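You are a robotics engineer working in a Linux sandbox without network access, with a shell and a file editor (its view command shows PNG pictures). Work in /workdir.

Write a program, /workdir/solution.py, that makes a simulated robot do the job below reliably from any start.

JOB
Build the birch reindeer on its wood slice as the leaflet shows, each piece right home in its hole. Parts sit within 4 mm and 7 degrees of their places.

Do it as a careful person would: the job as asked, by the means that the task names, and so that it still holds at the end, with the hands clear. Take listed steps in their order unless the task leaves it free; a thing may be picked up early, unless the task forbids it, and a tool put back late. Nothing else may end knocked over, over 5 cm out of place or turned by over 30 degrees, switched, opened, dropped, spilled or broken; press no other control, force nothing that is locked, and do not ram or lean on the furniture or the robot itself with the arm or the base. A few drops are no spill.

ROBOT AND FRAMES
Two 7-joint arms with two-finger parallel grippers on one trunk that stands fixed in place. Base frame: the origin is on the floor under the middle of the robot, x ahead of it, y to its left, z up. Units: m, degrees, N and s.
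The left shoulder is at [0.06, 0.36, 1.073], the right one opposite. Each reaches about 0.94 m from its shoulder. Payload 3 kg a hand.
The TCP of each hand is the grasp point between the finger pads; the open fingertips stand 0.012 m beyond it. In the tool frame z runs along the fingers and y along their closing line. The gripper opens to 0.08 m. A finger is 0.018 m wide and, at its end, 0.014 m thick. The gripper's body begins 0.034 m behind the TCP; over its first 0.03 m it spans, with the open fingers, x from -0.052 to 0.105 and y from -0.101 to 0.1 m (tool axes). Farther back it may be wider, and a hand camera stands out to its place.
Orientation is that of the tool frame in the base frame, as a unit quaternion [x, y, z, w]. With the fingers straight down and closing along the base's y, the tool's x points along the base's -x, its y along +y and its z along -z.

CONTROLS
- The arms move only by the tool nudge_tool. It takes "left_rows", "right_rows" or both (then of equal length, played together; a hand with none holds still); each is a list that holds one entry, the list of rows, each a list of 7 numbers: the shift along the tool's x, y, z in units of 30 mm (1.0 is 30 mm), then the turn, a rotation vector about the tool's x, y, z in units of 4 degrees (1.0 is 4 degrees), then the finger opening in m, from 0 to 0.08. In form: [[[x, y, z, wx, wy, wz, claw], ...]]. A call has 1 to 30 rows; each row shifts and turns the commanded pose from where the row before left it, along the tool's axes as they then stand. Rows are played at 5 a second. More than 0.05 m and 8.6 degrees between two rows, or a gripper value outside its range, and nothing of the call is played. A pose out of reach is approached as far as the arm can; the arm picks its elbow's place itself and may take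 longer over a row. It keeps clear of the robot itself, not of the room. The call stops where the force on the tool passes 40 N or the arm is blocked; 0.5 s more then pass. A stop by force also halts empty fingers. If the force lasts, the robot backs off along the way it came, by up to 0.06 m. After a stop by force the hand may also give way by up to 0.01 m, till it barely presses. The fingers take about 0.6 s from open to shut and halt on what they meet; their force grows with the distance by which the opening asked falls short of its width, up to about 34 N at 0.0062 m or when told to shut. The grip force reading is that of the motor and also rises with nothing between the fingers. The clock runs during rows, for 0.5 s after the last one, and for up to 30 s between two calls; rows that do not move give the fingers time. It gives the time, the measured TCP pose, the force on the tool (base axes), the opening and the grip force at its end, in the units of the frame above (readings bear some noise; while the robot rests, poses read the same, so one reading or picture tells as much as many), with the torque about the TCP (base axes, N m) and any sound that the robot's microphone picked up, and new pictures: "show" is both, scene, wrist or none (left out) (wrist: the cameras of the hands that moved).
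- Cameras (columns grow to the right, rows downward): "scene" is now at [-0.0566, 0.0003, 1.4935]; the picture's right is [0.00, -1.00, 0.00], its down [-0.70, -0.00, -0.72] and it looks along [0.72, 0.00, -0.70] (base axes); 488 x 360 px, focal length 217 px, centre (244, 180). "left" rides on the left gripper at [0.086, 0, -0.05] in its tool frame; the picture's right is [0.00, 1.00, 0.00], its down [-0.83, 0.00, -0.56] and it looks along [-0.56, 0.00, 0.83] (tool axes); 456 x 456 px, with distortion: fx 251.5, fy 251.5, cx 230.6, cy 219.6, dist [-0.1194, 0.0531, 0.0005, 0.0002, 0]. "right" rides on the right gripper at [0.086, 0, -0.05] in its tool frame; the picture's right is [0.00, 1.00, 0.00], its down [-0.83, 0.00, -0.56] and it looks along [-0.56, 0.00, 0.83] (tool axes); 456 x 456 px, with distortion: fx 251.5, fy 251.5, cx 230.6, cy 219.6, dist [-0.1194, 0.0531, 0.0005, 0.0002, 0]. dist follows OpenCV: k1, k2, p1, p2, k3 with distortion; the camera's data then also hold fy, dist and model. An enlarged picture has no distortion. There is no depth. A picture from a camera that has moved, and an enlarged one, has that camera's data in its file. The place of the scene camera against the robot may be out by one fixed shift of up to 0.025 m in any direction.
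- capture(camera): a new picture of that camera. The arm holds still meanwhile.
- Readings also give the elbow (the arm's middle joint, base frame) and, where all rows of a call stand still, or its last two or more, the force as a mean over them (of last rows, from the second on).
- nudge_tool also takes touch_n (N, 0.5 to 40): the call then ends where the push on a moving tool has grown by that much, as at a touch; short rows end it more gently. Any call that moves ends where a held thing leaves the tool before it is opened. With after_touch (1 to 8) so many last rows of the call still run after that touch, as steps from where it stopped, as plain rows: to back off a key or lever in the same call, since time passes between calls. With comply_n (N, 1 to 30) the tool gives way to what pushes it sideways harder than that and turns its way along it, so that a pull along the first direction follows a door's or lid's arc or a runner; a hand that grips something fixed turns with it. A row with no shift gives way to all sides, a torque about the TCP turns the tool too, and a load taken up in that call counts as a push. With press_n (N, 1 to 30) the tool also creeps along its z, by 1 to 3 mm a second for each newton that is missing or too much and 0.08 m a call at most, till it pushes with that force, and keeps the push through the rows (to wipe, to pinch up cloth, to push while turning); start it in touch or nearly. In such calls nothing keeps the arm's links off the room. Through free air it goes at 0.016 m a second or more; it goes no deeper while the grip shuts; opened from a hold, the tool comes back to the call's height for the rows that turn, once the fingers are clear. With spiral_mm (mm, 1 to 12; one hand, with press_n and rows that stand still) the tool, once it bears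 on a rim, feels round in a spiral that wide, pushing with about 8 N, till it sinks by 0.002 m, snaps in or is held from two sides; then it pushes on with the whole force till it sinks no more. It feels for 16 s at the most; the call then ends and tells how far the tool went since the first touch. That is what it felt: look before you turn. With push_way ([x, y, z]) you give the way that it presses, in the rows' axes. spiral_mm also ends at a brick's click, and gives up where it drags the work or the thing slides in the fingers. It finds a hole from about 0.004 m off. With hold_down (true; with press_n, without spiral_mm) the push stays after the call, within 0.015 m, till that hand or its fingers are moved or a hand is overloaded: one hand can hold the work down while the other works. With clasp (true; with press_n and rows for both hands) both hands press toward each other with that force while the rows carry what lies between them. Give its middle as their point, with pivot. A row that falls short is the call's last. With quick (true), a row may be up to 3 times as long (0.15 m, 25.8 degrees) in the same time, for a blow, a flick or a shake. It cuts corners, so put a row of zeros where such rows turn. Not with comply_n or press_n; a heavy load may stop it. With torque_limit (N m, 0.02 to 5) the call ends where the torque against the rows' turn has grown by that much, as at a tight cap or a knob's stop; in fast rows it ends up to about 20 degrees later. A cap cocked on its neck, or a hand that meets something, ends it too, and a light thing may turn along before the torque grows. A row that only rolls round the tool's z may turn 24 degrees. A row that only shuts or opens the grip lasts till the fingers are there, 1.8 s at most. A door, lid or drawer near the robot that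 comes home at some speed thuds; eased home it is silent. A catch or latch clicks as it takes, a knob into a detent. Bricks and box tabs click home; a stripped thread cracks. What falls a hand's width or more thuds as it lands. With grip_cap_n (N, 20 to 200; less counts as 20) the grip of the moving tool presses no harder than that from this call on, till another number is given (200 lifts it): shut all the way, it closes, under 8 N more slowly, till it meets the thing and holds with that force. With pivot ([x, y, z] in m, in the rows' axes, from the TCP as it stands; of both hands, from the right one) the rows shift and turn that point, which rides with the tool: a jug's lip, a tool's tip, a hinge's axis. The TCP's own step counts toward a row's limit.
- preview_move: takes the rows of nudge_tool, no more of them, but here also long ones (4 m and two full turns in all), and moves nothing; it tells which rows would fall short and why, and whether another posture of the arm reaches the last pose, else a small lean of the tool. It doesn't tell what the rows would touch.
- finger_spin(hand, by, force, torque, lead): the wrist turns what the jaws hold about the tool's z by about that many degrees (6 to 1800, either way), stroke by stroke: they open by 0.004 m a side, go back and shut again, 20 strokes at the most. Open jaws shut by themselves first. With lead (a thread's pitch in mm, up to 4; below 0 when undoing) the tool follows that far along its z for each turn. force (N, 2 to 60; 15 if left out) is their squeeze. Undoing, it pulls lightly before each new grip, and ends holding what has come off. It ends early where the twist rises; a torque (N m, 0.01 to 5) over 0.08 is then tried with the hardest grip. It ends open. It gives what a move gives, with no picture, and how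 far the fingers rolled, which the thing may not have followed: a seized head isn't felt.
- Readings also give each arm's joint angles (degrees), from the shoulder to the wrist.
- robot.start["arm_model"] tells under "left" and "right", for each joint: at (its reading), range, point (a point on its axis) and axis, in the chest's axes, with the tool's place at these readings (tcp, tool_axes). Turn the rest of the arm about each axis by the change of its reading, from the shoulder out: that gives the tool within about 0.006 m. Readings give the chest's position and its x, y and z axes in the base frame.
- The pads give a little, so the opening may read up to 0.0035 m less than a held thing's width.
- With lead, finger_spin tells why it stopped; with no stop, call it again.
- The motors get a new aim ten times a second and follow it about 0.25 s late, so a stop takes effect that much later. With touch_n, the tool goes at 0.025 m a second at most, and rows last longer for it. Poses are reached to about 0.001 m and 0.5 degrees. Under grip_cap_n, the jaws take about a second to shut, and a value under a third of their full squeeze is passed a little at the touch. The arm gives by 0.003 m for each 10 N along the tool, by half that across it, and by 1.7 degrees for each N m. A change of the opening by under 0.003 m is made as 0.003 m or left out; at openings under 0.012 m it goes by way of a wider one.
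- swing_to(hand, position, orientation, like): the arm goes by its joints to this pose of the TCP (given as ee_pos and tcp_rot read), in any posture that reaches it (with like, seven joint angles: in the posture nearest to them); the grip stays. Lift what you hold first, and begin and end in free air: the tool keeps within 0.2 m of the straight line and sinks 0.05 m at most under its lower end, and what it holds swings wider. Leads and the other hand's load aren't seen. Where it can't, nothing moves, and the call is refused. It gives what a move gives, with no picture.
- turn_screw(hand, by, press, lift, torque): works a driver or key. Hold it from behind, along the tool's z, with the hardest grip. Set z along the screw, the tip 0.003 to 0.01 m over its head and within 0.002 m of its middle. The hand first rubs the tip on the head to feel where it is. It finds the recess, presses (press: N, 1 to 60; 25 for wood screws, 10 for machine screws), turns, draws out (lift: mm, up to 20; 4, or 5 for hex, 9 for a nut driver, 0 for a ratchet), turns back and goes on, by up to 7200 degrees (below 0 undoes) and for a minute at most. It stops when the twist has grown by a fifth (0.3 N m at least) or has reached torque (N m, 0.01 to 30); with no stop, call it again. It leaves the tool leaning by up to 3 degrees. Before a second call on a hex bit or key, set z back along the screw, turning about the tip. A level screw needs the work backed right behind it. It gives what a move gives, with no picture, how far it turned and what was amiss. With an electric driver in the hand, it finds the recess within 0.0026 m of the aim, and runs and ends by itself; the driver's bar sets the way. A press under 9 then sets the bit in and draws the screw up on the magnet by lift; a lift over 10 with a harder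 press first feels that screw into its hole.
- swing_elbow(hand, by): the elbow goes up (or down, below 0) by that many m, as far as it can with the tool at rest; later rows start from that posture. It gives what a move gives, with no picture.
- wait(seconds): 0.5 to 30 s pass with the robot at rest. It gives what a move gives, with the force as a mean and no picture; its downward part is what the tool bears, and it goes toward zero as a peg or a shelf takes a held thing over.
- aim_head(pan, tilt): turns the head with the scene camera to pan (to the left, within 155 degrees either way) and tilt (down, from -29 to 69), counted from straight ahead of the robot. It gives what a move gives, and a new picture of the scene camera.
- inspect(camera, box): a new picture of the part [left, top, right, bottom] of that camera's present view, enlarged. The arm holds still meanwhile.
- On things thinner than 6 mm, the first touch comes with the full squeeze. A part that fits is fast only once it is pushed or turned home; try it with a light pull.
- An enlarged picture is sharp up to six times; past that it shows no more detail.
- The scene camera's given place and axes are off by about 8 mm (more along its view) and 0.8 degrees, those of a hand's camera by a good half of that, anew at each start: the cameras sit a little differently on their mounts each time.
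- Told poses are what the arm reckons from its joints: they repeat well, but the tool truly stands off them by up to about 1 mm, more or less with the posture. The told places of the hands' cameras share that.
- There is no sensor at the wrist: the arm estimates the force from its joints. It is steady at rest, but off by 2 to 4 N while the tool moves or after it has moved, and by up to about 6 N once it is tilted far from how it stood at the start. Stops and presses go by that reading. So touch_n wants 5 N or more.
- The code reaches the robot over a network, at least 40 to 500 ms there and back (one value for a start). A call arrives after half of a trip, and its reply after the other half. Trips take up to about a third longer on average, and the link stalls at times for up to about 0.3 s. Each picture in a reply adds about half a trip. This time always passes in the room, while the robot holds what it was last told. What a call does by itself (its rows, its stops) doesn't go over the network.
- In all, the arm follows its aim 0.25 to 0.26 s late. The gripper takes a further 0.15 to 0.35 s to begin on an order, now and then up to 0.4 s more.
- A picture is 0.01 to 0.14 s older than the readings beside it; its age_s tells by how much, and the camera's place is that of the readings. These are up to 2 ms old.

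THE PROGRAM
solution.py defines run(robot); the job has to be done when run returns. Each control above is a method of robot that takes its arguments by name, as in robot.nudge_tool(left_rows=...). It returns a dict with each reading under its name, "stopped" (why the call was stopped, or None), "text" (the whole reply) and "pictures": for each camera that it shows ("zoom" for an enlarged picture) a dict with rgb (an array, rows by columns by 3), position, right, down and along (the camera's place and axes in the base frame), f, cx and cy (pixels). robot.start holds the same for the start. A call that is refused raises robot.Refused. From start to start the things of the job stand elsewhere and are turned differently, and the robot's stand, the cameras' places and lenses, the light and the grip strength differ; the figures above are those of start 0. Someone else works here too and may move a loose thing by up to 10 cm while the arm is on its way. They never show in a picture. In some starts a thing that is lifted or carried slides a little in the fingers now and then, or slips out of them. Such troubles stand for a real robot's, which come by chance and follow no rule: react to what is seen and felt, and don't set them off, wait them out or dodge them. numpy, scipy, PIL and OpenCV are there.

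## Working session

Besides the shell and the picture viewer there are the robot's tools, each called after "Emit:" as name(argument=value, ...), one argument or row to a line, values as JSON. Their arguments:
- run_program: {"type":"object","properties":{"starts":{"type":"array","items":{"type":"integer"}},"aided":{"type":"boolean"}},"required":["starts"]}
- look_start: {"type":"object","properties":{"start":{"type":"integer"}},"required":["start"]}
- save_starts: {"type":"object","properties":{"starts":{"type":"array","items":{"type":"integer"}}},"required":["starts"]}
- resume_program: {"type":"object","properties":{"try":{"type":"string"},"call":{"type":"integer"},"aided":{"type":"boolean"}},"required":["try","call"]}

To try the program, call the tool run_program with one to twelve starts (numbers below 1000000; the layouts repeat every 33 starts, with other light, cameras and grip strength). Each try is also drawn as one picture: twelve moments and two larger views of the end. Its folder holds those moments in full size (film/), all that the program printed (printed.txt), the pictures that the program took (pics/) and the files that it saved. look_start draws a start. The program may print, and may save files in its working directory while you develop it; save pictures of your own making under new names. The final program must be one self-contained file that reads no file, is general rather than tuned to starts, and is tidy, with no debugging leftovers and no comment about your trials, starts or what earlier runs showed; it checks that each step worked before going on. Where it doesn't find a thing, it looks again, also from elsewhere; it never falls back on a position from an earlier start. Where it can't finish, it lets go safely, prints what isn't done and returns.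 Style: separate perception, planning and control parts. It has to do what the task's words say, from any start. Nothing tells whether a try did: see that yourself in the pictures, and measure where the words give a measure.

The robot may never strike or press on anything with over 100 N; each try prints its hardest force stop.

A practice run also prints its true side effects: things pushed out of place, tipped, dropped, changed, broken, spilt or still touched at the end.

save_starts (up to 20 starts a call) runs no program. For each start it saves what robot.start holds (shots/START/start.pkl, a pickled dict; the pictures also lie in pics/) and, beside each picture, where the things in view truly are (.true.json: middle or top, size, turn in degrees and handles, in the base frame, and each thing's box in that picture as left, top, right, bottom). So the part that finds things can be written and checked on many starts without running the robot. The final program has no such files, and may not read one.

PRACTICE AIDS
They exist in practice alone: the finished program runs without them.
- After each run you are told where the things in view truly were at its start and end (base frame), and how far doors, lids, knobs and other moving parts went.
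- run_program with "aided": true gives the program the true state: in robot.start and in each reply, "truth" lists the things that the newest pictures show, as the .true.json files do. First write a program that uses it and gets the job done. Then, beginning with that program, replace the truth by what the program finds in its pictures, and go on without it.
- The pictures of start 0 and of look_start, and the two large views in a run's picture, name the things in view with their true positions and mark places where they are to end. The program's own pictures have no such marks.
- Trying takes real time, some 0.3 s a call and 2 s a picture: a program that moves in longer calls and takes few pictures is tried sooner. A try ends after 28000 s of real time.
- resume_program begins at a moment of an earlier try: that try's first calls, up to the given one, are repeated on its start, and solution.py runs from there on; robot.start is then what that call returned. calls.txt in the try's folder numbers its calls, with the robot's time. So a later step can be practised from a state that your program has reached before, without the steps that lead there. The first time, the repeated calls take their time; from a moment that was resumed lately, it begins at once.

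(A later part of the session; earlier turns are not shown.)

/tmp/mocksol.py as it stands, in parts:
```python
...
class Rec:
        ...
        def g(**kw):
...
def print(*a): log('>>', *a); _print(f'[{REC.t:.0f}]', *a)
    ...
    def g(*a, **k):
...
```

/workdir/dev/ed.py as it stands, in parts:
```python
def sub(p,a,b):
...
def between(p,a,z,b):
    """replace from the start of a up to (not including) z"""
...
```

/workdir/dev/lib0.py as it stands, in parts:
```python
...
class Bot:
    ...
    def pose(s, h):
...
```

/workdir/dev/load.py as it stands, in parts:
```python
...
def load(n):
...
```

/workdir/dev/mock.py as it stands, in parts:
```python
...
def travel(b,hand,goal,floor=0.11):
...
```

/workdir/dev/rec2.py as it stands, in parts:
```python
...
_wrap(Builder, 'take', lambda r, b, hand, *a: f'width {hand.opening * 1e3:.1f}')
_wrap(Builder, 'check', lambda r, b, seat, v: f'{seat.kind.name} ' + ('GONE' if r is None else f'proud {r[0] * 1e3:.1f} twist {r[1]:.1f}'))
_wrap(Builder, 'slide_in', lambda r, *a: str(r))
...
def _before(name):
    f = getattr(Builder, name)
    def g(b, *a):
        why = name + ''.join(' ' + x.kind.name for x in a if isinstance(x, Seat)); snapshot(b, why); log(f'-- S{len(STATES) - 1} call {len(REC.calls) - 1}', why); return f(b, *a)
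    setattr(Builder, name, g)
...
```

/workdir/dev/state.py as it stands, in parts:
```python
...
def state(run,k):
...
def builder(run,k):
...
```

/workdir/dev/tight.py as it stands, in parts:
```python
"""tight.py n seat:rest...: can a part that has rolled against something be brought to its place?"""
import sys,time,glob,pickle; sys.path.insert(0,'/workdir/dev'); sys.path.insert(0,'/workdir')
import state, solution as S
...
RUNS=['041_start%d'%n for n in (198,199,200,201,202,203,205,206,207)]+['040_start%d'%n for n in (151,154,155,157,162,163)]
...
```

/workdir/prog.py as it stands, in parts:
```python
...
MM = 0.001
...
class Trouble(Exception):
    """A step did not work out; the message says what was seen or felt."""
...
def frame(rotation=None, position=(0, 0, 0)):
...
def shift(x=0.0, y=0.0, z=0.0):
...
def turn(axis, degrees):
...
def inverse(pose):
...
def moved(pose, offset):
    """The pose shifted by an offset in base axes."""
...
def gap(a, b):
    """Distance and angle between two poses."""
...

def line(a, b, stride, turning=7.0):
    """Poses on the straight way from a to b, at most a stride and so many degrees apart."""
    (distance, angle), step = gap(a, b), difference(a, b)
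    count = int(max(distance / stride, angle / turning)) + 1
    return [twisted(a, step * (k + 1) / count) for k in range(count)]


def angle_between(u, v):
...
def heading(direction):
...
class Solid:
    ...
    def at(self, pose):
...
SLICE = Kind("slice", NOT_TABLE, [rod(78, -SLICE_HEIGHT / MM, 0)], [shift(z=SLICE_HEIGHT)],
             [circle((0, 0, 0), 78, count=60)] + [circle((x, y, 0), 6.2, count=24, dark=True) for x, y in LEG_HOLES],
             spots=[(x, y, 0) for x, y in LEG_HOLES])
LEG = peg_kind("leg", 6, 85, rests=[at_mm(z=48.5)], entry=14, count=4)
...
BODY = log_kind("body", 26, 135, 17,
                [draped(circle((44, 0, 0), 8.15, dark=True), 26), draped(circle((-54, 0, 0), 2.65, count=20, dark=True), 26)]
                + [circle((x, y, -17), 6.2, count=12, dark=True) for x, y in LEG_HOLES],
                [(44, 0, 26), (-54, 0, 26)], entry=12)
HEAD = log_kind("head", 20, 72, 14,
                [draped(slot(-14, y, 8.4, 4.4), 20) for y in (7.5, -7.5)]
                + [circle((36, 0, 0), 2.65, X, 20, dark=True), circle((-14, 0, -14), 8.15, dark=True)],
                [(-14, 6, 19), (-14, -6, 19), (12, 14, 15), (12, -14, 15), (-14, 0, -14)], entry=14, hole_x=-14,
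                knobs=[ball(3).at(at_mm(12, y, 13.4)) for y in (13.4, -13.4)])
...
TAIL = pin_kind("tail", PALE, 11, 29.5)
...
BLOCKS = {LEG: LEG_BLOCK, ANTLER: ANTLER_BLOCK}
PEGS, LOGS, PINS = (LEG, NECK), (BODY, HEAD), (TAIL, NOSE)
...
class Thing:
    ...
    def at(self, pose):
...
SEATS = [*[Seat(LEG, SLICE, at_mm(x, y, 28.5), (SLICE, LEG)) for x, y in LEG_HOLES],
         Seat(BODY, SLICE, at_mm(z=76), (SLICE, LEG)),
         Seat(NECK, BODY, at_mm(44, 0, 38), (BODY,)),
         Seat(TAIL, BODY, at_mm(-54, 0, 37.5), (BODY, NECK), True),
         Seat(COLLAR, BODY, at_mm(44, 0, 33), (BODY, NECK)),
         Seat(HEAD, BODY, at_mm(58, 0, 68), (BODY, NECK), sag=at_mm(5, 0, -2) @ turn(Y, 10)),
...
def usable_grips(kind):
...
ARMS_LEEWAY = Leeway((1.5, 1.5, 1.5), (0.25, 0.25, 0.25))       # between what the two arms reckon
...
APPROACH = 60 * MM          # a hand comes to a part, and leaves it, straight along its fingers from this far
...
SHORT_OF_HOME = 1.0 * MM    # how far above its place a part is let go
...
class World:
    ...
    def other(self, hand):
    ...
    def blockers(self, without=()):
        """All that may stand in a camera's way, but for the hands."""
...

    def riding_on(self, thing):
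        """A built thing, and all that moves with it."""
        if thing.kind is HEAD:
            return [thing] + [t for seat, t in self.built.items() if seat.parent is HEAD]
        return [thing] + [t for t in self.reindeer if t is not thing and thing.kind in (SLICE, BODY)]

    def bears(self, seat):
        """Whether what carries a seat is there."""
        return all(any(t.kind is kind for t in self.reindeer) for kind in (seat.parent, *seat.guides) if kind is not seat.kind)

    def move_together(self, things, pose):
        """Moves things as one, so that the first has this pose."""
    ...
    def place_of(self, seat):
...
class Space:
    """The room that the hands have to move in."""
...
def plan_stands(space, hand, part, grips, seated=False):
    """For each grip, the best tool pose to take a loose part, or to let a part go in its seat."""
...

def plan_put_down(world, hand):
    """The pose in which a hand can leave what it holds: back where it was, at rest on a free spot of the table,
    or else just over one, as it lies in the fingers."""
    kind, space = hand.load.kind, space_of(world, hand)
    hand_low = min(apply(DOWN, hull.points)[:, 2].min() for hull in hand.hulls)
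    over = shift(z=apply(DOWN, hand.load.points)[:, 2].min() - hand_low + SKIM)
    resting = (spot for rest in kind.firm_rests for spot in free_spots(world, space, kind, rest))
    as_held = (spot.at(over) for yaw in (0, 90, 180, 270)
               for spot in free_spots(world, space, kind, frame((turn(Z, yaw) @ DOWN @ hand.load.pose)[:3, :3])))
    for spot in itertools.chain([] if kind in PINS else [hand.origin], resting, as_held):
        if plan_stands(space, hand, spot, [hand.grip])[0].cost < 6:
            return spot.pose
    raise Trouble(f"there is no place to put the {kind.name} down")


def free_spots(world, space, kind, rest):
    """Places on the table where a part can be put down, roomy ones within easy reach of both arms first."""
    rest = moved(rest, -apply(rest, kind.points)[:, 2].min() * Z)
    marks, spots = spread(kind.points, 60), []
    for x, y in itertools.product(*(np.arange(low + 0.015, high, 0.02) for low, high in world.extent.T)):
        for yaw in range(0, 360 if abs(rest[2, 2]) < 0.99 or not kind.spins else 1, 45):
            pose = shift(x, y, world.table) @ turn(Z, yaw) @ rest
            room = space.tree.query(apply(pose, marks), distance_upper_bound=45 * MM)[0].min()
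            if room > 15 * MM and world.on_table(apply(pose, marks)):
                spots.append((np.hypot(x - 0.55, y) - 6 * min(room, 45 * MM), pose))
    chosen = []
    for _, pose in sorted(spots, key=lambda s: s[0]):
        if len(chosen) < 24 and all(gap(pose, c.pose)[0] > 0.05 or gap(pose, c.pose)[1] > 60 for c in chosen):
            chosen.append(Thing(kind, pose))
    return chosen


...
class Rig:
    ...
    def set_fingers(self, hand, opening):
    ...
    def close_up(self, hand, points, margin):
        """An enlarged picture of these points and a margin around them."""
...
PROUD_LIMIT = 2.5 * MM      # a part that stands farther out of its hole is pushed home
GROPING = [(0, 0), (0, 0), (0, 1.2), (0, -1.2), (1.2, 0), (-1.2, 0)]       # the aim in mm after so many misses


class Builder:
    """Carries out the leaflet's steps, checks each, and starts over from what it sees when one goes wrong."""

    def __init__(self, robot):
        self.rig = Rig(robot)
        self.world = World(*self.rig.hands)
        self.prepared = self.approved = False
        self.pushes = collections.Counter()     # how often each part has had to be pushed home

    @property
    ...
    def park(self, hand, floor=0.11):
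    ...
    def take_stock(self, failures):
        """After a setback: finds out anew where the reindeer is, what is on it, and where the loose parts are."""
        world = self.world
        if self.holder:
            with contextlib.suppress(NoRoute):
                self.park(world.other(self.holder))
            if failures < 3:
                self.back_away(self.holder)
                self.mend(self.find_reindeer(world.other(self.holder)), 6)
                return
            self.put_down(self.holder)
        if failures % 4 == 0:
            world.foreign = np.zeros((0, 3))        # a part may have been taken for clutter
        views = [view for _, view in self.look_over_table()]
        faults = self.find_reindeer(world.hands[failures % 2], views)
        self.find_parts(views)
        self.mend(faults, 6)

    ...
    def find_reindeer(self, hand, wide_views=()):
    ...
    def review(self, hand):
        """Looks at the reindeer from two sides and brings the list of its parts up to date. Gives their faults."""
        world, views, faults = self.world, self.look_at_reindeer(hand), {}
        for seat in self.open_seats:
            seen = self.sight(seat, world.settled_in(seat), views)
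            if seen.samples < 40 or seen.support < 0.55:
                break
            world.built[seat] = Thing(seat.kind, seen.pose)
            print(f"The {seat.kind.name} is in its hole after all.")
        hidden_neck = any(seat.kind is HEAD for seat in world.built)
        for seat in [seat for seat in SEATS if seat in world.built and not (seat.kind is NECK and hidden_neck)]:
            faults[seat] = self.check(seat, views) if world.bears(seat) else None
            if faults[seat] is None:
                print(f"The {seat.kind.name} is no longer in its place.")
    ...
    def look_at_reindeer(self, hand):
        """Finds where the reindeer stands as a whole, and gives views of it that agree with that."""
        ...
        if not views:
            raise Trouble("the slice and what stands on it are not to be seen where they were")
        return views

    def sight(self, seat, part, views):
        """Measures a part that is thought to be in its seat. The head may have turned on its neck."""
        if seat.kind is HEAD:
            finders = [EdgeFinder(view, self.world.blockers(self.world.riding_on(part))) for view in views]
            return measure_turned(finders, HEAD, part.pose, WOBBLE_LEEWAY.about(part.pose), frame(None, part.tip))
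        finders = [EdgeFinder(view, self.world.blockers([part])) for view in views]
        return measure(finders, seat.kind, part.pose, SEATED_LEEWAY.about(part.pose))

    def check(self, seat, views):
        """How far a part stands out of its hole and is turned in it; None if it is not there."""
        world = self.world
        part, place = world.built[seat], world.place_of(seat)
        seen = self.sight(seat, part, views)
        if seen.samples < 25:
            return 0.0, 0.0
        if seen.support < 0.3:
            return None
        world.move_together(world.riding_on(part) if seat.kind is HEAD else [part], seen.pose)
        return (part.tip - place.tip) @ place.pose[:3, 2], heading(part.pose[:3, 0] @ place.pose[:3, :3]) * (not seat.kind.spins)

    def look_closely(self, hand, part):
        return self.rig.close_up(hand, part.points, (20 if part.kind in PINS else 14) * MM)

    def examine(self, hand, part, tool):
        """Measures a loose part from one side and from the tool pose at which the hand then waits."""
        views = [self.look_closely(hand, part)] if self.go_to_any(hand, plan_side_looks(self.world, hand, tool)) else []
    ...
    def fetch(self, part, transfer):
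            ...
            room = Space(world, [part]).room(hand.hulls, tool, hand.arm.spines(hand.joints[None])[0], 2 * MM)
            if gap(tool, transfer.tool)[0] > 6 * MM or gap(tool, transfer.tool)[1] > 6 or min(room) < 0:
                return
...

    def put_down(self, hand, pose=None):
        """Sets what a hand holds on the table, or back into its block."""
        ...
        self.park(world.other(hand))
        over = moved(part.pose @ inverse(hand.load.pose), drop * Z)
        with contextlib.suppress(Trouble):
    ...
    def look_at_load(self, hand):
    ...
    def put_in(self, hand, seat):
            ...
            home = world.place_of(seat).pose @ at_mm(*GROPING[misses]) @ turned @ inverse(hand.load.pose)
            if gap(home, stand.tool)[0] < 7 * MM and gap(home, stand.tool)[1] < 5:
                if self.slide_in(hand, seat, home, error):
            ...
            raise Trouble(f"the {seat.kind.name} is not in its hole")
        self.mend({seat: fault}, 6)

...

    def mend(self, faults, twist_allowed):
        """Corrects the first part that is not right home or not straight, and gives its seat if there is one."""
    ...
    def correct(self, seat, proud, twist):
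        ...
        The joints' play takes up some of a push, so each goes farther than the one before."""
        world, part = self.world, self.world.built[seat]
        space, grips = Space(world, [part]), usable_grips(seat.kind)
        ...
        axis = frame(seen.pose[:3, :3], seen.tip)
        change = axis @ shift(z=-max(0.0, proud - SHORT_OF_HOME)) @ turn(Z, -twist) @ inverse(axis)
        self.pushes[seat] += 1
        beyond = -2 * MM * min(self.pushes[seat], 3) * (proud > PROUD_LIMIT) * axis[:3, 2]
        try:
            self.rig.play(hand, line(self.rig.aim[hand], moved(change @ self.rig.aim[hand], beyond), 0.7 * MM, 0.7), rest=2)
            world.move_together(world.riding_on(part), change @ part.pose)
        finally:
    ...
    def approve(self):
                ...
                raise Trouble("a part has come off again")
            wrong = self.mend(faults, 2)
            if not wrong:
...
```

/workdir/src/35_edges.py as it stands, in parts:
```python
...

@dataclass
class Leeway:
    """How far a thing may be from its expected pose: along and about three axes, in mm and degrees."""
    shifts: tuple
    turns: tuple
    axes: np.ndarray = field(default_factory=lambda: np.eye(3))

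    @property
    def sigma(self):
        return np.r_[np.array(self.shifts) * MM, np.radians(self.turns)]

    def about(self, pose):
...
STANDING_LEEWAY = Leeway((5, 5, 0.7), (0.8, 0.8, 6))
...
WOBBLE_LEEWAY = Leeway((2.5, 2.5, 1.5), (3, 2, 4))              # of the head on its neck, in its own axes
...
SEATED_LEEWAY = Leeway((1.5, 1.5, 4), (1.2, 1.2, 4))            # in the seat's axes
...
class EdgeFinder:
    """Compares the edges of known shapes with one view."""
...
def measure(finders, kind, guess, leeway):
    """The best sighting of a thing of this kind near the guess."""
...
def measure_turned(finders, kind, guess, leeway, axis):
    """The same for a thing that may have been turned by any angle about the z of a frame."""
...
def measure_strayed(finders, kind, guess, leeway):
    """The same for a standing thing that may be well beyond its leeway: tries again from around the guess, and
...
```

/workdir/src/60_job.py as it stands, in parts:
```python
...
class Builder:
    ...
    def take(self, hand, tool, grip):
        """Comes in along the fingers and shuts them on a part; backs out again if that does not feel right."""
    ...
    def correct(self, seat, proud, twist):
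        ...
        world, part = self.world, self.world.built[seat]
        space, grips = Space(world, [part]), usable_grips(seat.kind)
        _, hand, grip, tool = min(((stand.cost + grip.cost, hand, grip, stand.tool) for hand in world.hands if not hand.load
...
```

```bash
cd /workdir; export OMP_NUM_THREADS=1; grep -n "SEATED_LEEWAY =\|ARMS_LEEWAY =" src/35_edges.py; grep -n "gap(.*\[1\]" src/*.py | cut -c1-170; cat > /tmp/e.py <<'EOF'
import sys; sys.path.insert(0,'/workdir/dev')
from ed import *
sub('geo','''def line(a, b, stride, turning=7.0):''','''def near(a, b, distance, degrees):
    return bool(np.less(gap(a, b), (distance, degrees)).all())


def line(a, b, stride, turning=7.0):''')
# ---- planning
between('pla','    def riding_on(self, thing):','    def bears(self','''    def borne_by(self, thing):
        """A built thing, and for the body or the head also what is built onto it."""
        parents = {BODY: (BODY, HEAD), HEAD: (HEAD,)}.get(thing.kind, ())
        return [thing] + [t for seat, t in self.built.items() if seat.parent in parents]

    def riding_on(self, thing):
        """A built thing, and all that is taken to move with it."""
        return [thing] + [t for t in self.reindeer if t is not thing] if thing.kind in (SLICE, BODY) else self.borne_by(thing)

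''')
between('pla','def plan_put_down(','    kind, space = hand.load.kind','''def plan_put_down(world, hand, wish):
    """The tool pose at which a hand can leave what it holds: in the pose wished for, if any, back where it was, at
    rest on a free spot of the table, or else just over one, as it lies in the fingers."""
''')
between('pla','    for spot in itertools.chain([] if kind in PINS','    raise Trouble(f"there is no place','''    wished = [] if wish is None else [Thing(kind, wish)]
    for spot in itertools.chain(wished, [] if kind in PINS else [hand.origin], resting, as_held):
        stand, = plan_stands(space, hand, spot, [hand.grip])
        if stand.cost < (np.inf if spot in wished else 6):
            return stand.tool
''')
sub('pla','all(gap(pose, c.pose)[0] > 0.05 or gap(pose, c.pose)[1] > 60 for c in chosen)','not any(near(pose, c.pose, 0.05, 60) for c in chosen)')
# ---- job
sub('job','''GROPING = [''','''SWAY_LIMIT = 3 * MM         # a body that has swayed farther on its legs is set straight
GROPING = [''')
sub('job','''class Builder:
''','''@dataclass
class Fault:
    """How a part in its hole is out of its place."""
    proud: float = 0.0
    twist: float = 0.0
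    sway: np.ndarray = field(default_factory=lambda: np.zeros(3))


class Builder:
''')
sub('job','''            raise Trouble("the slice and what stands on it are not to be seen where they were")
        return views
''','''            raise Trouble("the slice and what stands on it are not to be seen where they were")
        return views

    def recheck_slice(self, views):
        """Measures the slice by itself, as the body can sway over it on its legs."""
        world = self.world
        finders = [EdgeFinder(view, world.blockers([world.slice])) for view in views]
        seen = measure_strayed(finders, SLICE, world.slice.pose, STANDING_LEEWAY)
        if seen.support > 0.55:
            world.slice.pose = moved(world.slice.pose, (seen.pose[:3, 3] - world.slice.position) * (1, 1, 0))
''')
sub('job','''        world, views, faults = self.world, self.look_at_reindeer(hand), {}
''','''        world, views, faults = self.world, self.look_at_reindeer(hand), {}
        if any(seat.kind is BODY for seat in world.built):
            self.recheck_slice(views)
''')
between('job','    def sight(self, seat','    def look_closely','''    def sight(self, seat, part, views):
        """Measures a part that is thought to be in its seat. The head may have turned, and the body swayed."""
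        if seat.kind is HEAD:
            finders = [EdgeFinder(view, self.world.blockers(self.world.borne_by(part))) for view in views]
            return measure_turned(finders, HEAD, part.pose, WOBBLE_LEEWAY.about(part.pose), frame(None, part.tip))
        finders = [EdgeFinder(view, self.world.blockers([part])) for view in views]
        seen = measure(finders, seat.kind, part.pose, SEATED_LEEWAY.about(part.pose))
        if seat.kind is BODY and seen.support < 0.6:
            return max(seen, measure_strayed(finders, BODY, part.pose, STANDING_LEEWAY), key=lambda s: s.support)
        return seen

    def check(self, seat, views):
        """What is amiss with a part in its hole; None if it is not there."""
        world = self.world
        part, place = world.built[seat], world.place_of(seat)
        seen = self.sight(seat, part, views)
        if seen.samples < 25:
            return Fault()
        if seen.support < 0.3:
            return None
        world.move_together(world.borne_by(part), seen.pose)
        offset, twist = part.tip - place.tip, heading(part.pose[:3, 0] @ place.pose[:3, :3])
        return Fault(offset @ place.pose[:3, 2], twist * (not seat.kind.spins), offset * (1, 1, 0) * (seat.kind is BODY))

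''')
sub('job','if gap(tool, transfer.tool)[0] > 6 * MM or gap(tool, transfer.tool)[1] > 6 or min(room) < 0:','if not near(tool, transfer.tool, 6 * MM, 6) or min(room) < 0:')
sub('job','if gap(home, stand.tool)[0] < 7 * MM and gap(home, stand.tool)[1] < 5:','if near(home, stand.tool, 7 * MM, 5):')
between('job','    def put_down(self, hand, pose=None):','        over = moved(part.pose @ inverse(hand.load.pose), drop','''    def hover(self, hand, wish):
        """Brings a load over a place to leave it. Gives it as it is to lie there, and how far to feel the way down."""
        tool = plan_put_down(self.world, hand, wish)
        part = hand.load.at(tool)
        drop = (19 if part.kind in BLOCKS and abs(part.pose[2, 2]) > 0.9 else 3) * MM
        self.travel(hand, moved(tool, (drop + 20 * MM) * Z))
        return part, drop

    def put_down(self, hand, wish=None):
        """Sets what a hand holds on the table, or back into its block. If it turns out to sit otherwise in the
        fingers than was thought, the hand's pose is planned anew."""
        world, rig, assumed = self.world, self.rig, hand.load.pose
        part, drop = self.hover(hand, wish)
        with contextlib.suppress(Trouble):
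            self.look_at_load(hand)
        self.park(world.other(hand))
        if not near(assumed, hand.load.pose, 5 * MM, 4):
            part, drop = self.hover(hand, part.pose)
''')
between('job','    def mend(self, faults','        world, part = self.world, self.world.built[seat]','''    def mend(self, faults, final=False):
        """Corrects the first part that is not right home or not straight, and gives its seat if there is one."""
        for seat, fault in sorted(faults.items(), key=lambda item: item[0].kind is LEG):
            twisted_head = seat.kind is HEAD and abs(fault.twist) > (2 if final else 6)
            if fault.proud > PROUD_LIMIT or twisted_head or (final and np.linalg.norm(fault.sway) > SWAY_LIMIT):
                self.correct(seat, fault)
                return seat
        return None

    def correct(self, seat, fault):
        """Takes hold of a part in its hole, if a free hand can reach it, to set it straight and push it home.
        The joints' play takes up some of a push, so each goes farther than the one before."""
''')
sub('job','''        change = axis @ shift(z=-max(0.0, proud - SHORT_OF_HOME)) @ turn(Z, -twist) @ inverse(axis)
''','''        down = shift(z=-max(0.0, fault.proud - SHORT_OF_HOME))
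        change = shift(*-fault.sway) @ axis @ down @ turn(Z, -fault.twist) @ inverse(axis)
''')
sub('job','(proud > PROUD_LIMIT) * axis','(fault.proud > PROUD_LIMIT) * axis')
sub('job','world.move_together(world.riding_on(part), change @ part.pose)','world.move_together(world.borne_by(part), change @ part.pose)')
sub('job','self.mend(self.find_reindeer(world.other(self.holder)), 6)','self.mend(self.find_reindeer(world.other(self.holder)))')
sub('job','self.mend(faults, 6)','self.mend(faults)')
sub('job','self.mend({seat: fault}, 6)','self.mend({seat: fault})')
sub('job','self.mend(faults, 2)','self.mend(faults, final=True)')
sub('rec',"f'proud {r[0] * 1e3:.1f} twist {r[1]:.1f}'","f'proud {r.proud * 1e3:.1f} twist {r.twist:.1f} sway {r.sway[:2] * 1e3}'")
sub('rec',"def g(b, *a):\n        why = name + ''.join(' ' + x.kind.name for x in a if isinstance(x, Seat)); snapshot","def g(b, *a):\n        why = name + ''.join(' ' + x.kind.name for x in a if isinstance(x, Seat)); snapshot")
EOF
python /tmp/e.py; ./build.sh dev; grep -n "plan_put_down\|\.check(\|\.mend(\|\.correct(" src/*.py dev/mock.py | cut -c1-140
cat > /tmp/t.py <<'EOF'
import sys; sys.path.insert(0,'/workdir/dev')
from tight import *
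for run in RUNS+['043_start204']:
    St=pickle.load(open(f'/workdir/runs/{run}/states.pkl','rb')); i=[i for i,s in enumerate(St) if s['why']=='approve'][-1]
    b=state.builder(run,i); w=b.world; part=w.built[SEATS[4]]; G=usable_grips(BODY); sp=Space(w,[part])
    c=[(s.cost+g.cost,h.name,round(g.pose[0,3]*1e3),round(angle_between(s.tool[:3,2],-Z))) for h in w.hands for g,s in zip(G,plan_stands(sp,h,part,G)) if s.tool is not None]
    print(run,i,len(c),min(c,default=None))
EOF
python /tmp/t.py
```

```text
35:SEATED_LEEWAY = Leeway((1.5, 1.5, 4), (1.2, 1.2, 4))            # in the seat's axes
37:ARMS_LEEWAY = Leeway((1.5, 1.5, 1.5), (0.25, 0.25, 0.25))       # between what the two arms reckon
src/35_edges.py:237:    return max([seen] + others, key=lambda s: s.support - 0.0003 * gap(s.pose, guess)[1])
src/40_planning.py:509:        if len(chosen) < 24 and all(gap(pose, c.pose)[0] > 0.05 or gap(pose, c.pose)[1] > 60 for c in chosen):
src/40_planning.py:580:        chosen.append(max(stands, key=lambda s: min(gap(s.tool, c)[1] for c in chosen) - 12 * s.cost).tool)
src/60_job.py:351:            if gap(tool, transfer.tool)[0] > 6 * MM or gap(tool, transfer.tool)[1] > 6 or min(room) < 0:
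src/60_job.py:480:            if gap(home, stand.tool)[0] < 7 * MM and gap(home, stand.tool)[1] < 5:
src/40_planning.py:485:def plan_put_down(world, hand, wish):
src/60_job.py:205:                self.mend(self.find_reindeer(world.other(self.holder)))
src/60_job.py:213:        self.mend(faults)
src/60_job.py:247:            faults[seat] = self.check(seat, views) if world.bears(seat) else None
src/60_job.py:400:        tool = plan_put_down(self.world, hand, wish)
src/60_job.py:517:        fault = self.check(seat, self.joint_views(hand, part.points, error))
src/60_job.py:521:        self.mend({seat: fault})
src/60_job.py:568:                self.correct(seat, fault)
src/60_job.py:608:            wrong = self.mend(faults, final=True)
041_start198 25 1 (np.float64(4.255568938956627), 'left', -42, 90)
041_start199 28 1 (np.float64(4.039722924105865), 'left', -42, 90)
041_start200 25 1 (np.float64(4.199537994721088), 'left', -42, 90)
041_start201 25 0 None
041_start202 27 1 (np.float64(3.9326616202140623), 'left', -42, 90)
041_start203 32 0 None
041_start205 26 0 None
041_start206 28 1 (np.float64(5.199601979543373), 'right', -42, 90)
041_start207 25 0 None
040_start151 27 1 (np.float64(5.175035891580485), 'right', -42, 90)
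040_start154 35 1 (np.float64(4.899248744400827), 'left', -42, 90)
040_start155 28 1 (np.float64(4.514826680500155), 'left', -42, 90)
040_start157 25 1 (np.float64(5.079074451668606), 'left', -42, 90)
040_start162 25 1 (np.float64(4.1195065008651905), 'left', -42, 90)
040_start163 27 1 (np.float64(4.029913184737125), 'left', -42, 90)
043_start204 7 1 (np.float64(4.4496044052964425), 'right', -42, 90)
```

```bash
cd /workdir; export OMP_NUM_THREADS=1; cat > /tmp/e.py <<'EOF'
import sys; sys.path.insert(0,'/workdir/dev')
from ed import *
sub('pla','''def plan_put_down(world, hand, wish):''','''def plan_correction(world, part):
    """A free hand, what it is to take hold of to move a built part, and by which grip at which tool pose, if any.
    The body can also be moved by its tail."""
    options = []
    for handle in [t for t in world.borne_by(part) if t is part or t.kind is TAIL]:
        space, grips = Space(world, [handle]), usable_grips(handle.kind)
        options += [(stand.cost + grip.cost + 5 * (handle is not part), hand, handle, grip, stand.tool)
                    for hand in world.hands if not hand.load
                    for grip, stand in zip(grips, plan_stands(space, hand, handle, grips))]
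    return min(options, key=lambda option: option[0])[1:]


def plan_put_down(world, hand, wish):''')
between('job','        space, grips = Space(world, [part]), usable_grips(seat.kind)','        down = shift(z=-max','''        hand, handle, grip, tool = plan_correction(world, part)
        if tool is None:
            return
        self.park(world.other(hand))
        self.rig.set_fingers(hand, grip.opening)
        self.travel(hand, tool @ shift(z=-APPROACH))
        finder = EdgeFinder(self.rig.close_up(hand, handle.points, 10 * MM), world.blockers([handle]))
        error = measure([finder], handle.kind, handle.pose, ARMS_LEEWAY).pose @ inverse(handle.pose)
        self.take(hand, error @ tool, grip)
        axis = error @ frame(part.pose[:3, :3], part.tip)
''')
EOF
python /tmp/e.py; ./build.sh dev; sed -n '/    def correct/,/    def approve/p' src/60_job.py
cat > /tmp/t.py <<'EOF'
import sys; sys.path.insert(0,'/workdir/dev')
from tight import *
for run in RUNS+['043_start204']:
    St=pickle.load(open(f'/workdir/runs/{run}/states.pkl','rb')); i=[i for i,s in enumerate(St) if s['why']=='approve'][-1]
    b=state.builder(run,i); w=b.world; h,hd,g,tool=plan_correction(w,w.built[SEATS[4]])
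    print(run[4:],None if tool is None else (h.name,hd.kind.name,round(angle_between(tool[:3,2],-Z))),end='; ')
EOF
python /tmp/t.py; python dev/state.py 043_start204 7; sed -n '1230,1234p' runs/043_start204/calls.txt
```

```text
    def correct(self, seat, fault):
        """Takes hold of a part in its hole, if a free hand can reach it, to set it straight and push it home.
        The joints' play takes up some of a push, so each goes farther than the one before."""
        world, part = self.world, self.world.built[seat]
        hand, handle, grip, tool = plan_correction(world, part)
        if tool is None:
            return
        self.park(world.other(hand))
        self.rig.set_fingers(hand, grip.opening)
        self.travel(hand, tool @ shift(z=-APPROACH))
        finder = EdgeFinder(self.rig.close_up(hand, handle.points, 10 * MM), world.blockers([handle]))
        error = measure([finder], handle.kind, handle.pose, ARMS_LEEWAY).pose @ inverse(handle.pose)
        self.take(hand, error @ tool, grip)
        axis = error @ frame(part.pose[:3, :3], part.tip)
        down = shift(z=-max(0.0, fault.proud - SHORT_OF_HOME))
        change = shift(*-fault.sway) @ axis @ down @ turn(Z, -fault.twist) @ inverse(axis)
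        self.pushes[seat] += 1
        beyond = -2 * MM * min(self.pushes[seat], 3) * (fault.proud > PROUD_LIMIT) * axis[:3, 2]
        try:
            self.rig.play(hand, line(self.rig.aim[hand], moved(change @ self.rig.aim[hand], beyond), 0.7 * MM, 0.7), rest=2)
            world.move_together(world.borne_by(part), change @ part.pose)
        finally:
            self.let_go(hand, grip.opening)

    def approve(self):
start198 ('left', 'body', 90); start199 ('left', 'body', 90); start200 ('left', 'body', 90); start201 ('left', 'tail', 0); start202 ('left', 'body', 90); start203 ('left', 'tail', 10); start205 ('left', 'tail', 10); start206 ('right', 'tail', 1); start207 None; start151 ('right', 'body', 90); start154 ('left', 'body', 90); start155 ('left', 'body', 90); start157 ('left', 'body', 90); start162 ('left', 'body', 90); start163 ('left', 'body', 90); start204 ('right', 'body', 90); resume at call 228 approve
1230 2383.6 s nudge_tool
1231 2383.8 s inspect
1232 2384.1 s inspect
1233 2387.1 s swing_to
1234 2388.9 s swing_to
```

Emit:
resume_program(
  try="043_start204",
  call=1232,
)

```text
start 204: the program ran to its end; ended at 2530 s after 70 calls; force stops 0; side effects: none; picture: runs/045_start204/film.png
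truly, at the start (base frame, m): small birch slice middle [0.733, -0.031, 0.752], turned -89.0 degrees; thin birch leg middle [0.648, 0.323, 0.788], turned -79.0 degrees; thin birch leg middle [0.707, 0.334, 0.788], turned -79.0 degrees; thin birch leg middle [0.658, 0.269, 0.788], turned -79.0 degrees; thin birch leg middle [0.717, 0.28, 0.788], turned -79.0 degrees; reindeer body middle [0.631, -0.248, 0.761], turned -91.0 degrees; thick birch neck middle [0.695, 0.158, 0.77], turned 117.0 degrees; red collar ring middle [0.889, 0.266, 0.747], turned -4.0 degrees; reindeer head middle [0.839, 0.142, 0.757], turned 27.0 degrees; brown antler middle [0.764, -0.295, 0.781], turned -11.0 degrees; brown antler middle [0.772, -0.251, 0.781], turned -11.0 degrees; red nose middle [0.873, -0.139, 0.758], turned 12.0 degrees; white pompom tail middle [0.621, -0.082, 0.76], turned -13.0 degrees; tall red candle middle [0.67, 0.84, 0.801], turned -90.0 degrees; silver ball pick middle [0.695, 0.762, 0.773], turned -90.0 degrees; antler block middle [0.76, -0.221, 0.75], turned -11.0 degrees
truly, at the end (base frame, m): small birch slice middle [0.732, -0.031, 0.752], turned -89.0 degrees; thin birch leg middle [0.744, -0.073, 0.792], turned -133.0 degrees; thin birch leg middle [0.722, -0.073, 0.792], turned 47.0 degrees; thin birch leg middle [0.742, 0.011, 0.792], turned -73.0 degrees; reindeer body middle [0.732, -0.03, 0.844], turned -88.0 degrees; thick birch neck middle [0.732, 0.015, 0.878], turned -9.0 degrees; red collar ring middle [0.732, 0.014, 0.873], turned 23.0 degrees; reindeer head middle [0.734, 0.032, 0.909], turned -88.0 degrees; brown antler middle [0.711, 0.024, 0.949], turned -179.0 degrees; brown antler middle [0.762, 0.025, 0.945], turned 1.0 degrees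; red nose middle [0.732, 0.069, 0.901], turned -44.0 degrees; white pompom tail middle [0.734, -0.085, 0.868], turned 17.0 degrees; boxwood pick middle [0.668, 0.41, 0.773], turned -90.0 degrees; brass candle cup middle [0.647, 0.485, 0.756], turned -90.0 degrees; brass candle cup middle [0.647, 0.555, 0.756], turned -90.0 degrees; brass candle cup middle [0.647, 0.625, 0.756], turned -90.0 degrees
[2530] The reindeer is built, and every piece was seen in its place.
real 119s cpu 23s calls 71 pics 8
```

```bash
cd /workdir; grep -v "SEATED x2" runs/045_start204/log.txt | grep -v -E "check (leg|collar|antler)" | cut -c1-150
```

```text
   0.0 -- S0 call 0 approve
2392.0 plan_review [array([-0.12,  0.25,  0.23]), array([-0.19, -0.1 ,  0.3 ])] (2.1s)
2399.3 measure #0 slice GUIDE x1 sup 0.69 n313 d [ 0.5 -0.   0. ] [-0.1  0.5  0.1] 
2406.6 measure #1 slice GUIDE x1 sup 0.47 n294 d [ 0.2  3.2 -0.1] [ 0.2  0.  -0.1] 
2406.6 measure #2 slice STANDING x2 sup 0.68 n141 d [-3.1  3.3 -3. ] [-0.4 -1.7  0.2] 
2406.6 measure #3 slice STANDING x2 sup 0.69 n142 d [ 0.1 -0.  -0.3] [-0.4 -1.6 -5.1] 
2406.6 measure #4 slice STANDING x2 sup 0.68 n142 d [-12.8  -3.8  -2.3] [-0.4 -1.7 -0.4] 
2406.6 measure #5 slice STANDING x2 sup 0.69 n142 d [-0. -0. -0.] [-0.5 -1.5  4.9] 
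2406.6 measure #6 slice STANDING x2 sup 0.68 n140 d [-6.2 -4.5 -2.8] [-0.4 -1.7 -5.1] 
2406.6 measure #7 slice STANDING x2 sup 0.69 n142 d [0. 0. 0.] [-0.4 -1.6 -3. ] 
2406.6 measure #8 slice STANDING x2 sup 0.68 n141 d [ 4.5  4.8 -2.8] [-0.4 -1.7 -5.1] 
2406.6 measure #9 slice STANDING x2 sup 0.55 n162 d [ 0.1  0.1 -0. ] [ 0.1 -1.3  7.2] 
2406.6 measure #10 slice STANDING x2 sup 0.55 n161 d [-13.2  -2.6  -3.1] [ 0.2 -1.5  0.3] 
2406.6 measure #11 slice STANDING x2 sup 0.69 n142 d [0. 0. 0.] [-0.3 -1.6 -9.5] 
2406.6 measure #12 slice STANDING x2 sup 0.68 n143 d [ 6.5  0.3 -3.3] [-0.5 -1.7  9.9] 
2406.6 measure #13 slice STANDING x2 sup 0.69 n142 d [-0.  0. -0.] [-0.5 -1.5  4.1] 
2406.6 measure #14 slice STANDING x2 sup 0.68 n139 d [-15.   -6.5  -3.5] [-0.3 -1.8 -9.8] 
2406.6 measure #15 slice STANDING x2 sup 0.69 n142 d [ 0. -0.  0.] [ -0.3  -1.6 -13.7] 
2406.6 measure #16 slice STANDING x2 sup 0.38 n190 d [ -4.1 -12.9  -1. ] [-1.  -1.4  0.1] 
2406.6 measure #17 slice STANDING x2 sup 0.55 n162 d [0. 0. 0.] [ 0.2 -1.3  4.5] 
2406.6 measure #18 slice STANDING x2 sup 0.46 n161 d [-1.  -8.6 -2.6] [-0.2 -1.8 -7.8] 
2406.6 check body proud 0.0 twist 0.2 sway [ 3.36 -3.77] 
2406.6 check tail proud -0.5 twist -0.0 sway [ 0. -0.] 
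2406.6 measure #26 head WOBBLE x2 sup 0.64 n392 d [-0.9 -1.  -1.8] [ 1.6  1.  -0.3] 
2406.6 check head proud 0.2 twist -5.3 sway [ 0. -0.] 
2406.6 check nose proud -1.0 twist 0.0 sway [ 0. -0.] 
2406.6 -- S1 call 12 correct body
2421.5 measure #30 body ARMS x1 sup 0.95 n126 d [-0.3 -0.5  0.9] [ 0.5  0.  -0. ] 
2427.6 home_in miss [ 0.11 -0.28 -0.03] 0.24 
2429.6 take width 51.2 
2444.5 plan_review [array([-0.17,  0.2 ,  0.25]), array([0.16, 0.18, 0.29])] (2.2s)
2453.2 measure #31 slice GUIDE x1 sup 0.79 n354 d [-3.2  2.5 -0.3] [ 0.1 -0.7  0. ] 
2459.9 measure #32 slice GUIDE x1 sup 0.58 n302 d [0.3 0.9 0.4] [ 0.2 -0.2  0.4] 
2459.9 measure #33 slice STANDING x2 sup 0.73 n154 d [ 0.6 -0.1 -0.3] [ 0.1 -0.3  0.3] 
2459.9 check body proud -0.1 twist 0.0 sway [-0.65 -0.06] 
2459.9 check tail proud 0.4 twist -0.0 sway [ 0. -0.] 
2459.9 measure #41 head WOBBLE x2 sup 0.68 n435 d [ 1.7 -0.5  0.9] [-0.1  0.2 -1.2] 
2459.9 check head proud 0.9 twist -6.5 sway [0. 0.] 
2459.9 check nose proud -0.1 twist 0.0 sway [-0. -0.] 
2459.9 -- S2 call 38 correct head
2476.1 measure #45 head ARMS x1 sup 0.89 n147 d [-1.1  0.3  0.8] [0.1 0.  0.3] 
2482.4 home_in miss [-0.42 -0.03  0.22] 0.24 
2484.2 take width 38.5 
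2499.2 plan_review [array([-0.25,  0.09,  0.25]), array([ 0.15, -0.03,  0.35])] (2.4s)
2508.7 measure #46 slice GUIDE x1 sup 0.64 n303 d [1.7 0.8 0.4] [ 0.3 -0.1  0.2] 
2520.0 measure #47 slice GUIDE x1 sup 0.79 n206 d [-0.1 -0.8  0.6] [-0.2 -0.2  0.4] 
2520.0 measure #48 slice STANDING x2 sup 0.81 n81 d [ 0.1 -1.  -0.8] [-0.6  0.2 -0.1] 
2520.0 check body proud -0.1 twist 0.1 sway [-0.72  0.82] 
2520.0 check tail proud 0.9 twist -0.0 sway [ 0. -0.] 
2520.0 measure #56 head WOBBLE x2 sup 0.81 n343 d [ 0.6 -0.  -0.2] [0.7 1.  0.2] 
2520.0 check head proud 0.9 twist 0.3 sway [0. 0.] 
2520.0 check nose proud -0.0 twist 0.0 sway [ 0. -0.] 
2529.9 >> The reindeer is built, and every piece was seen in its place.
```

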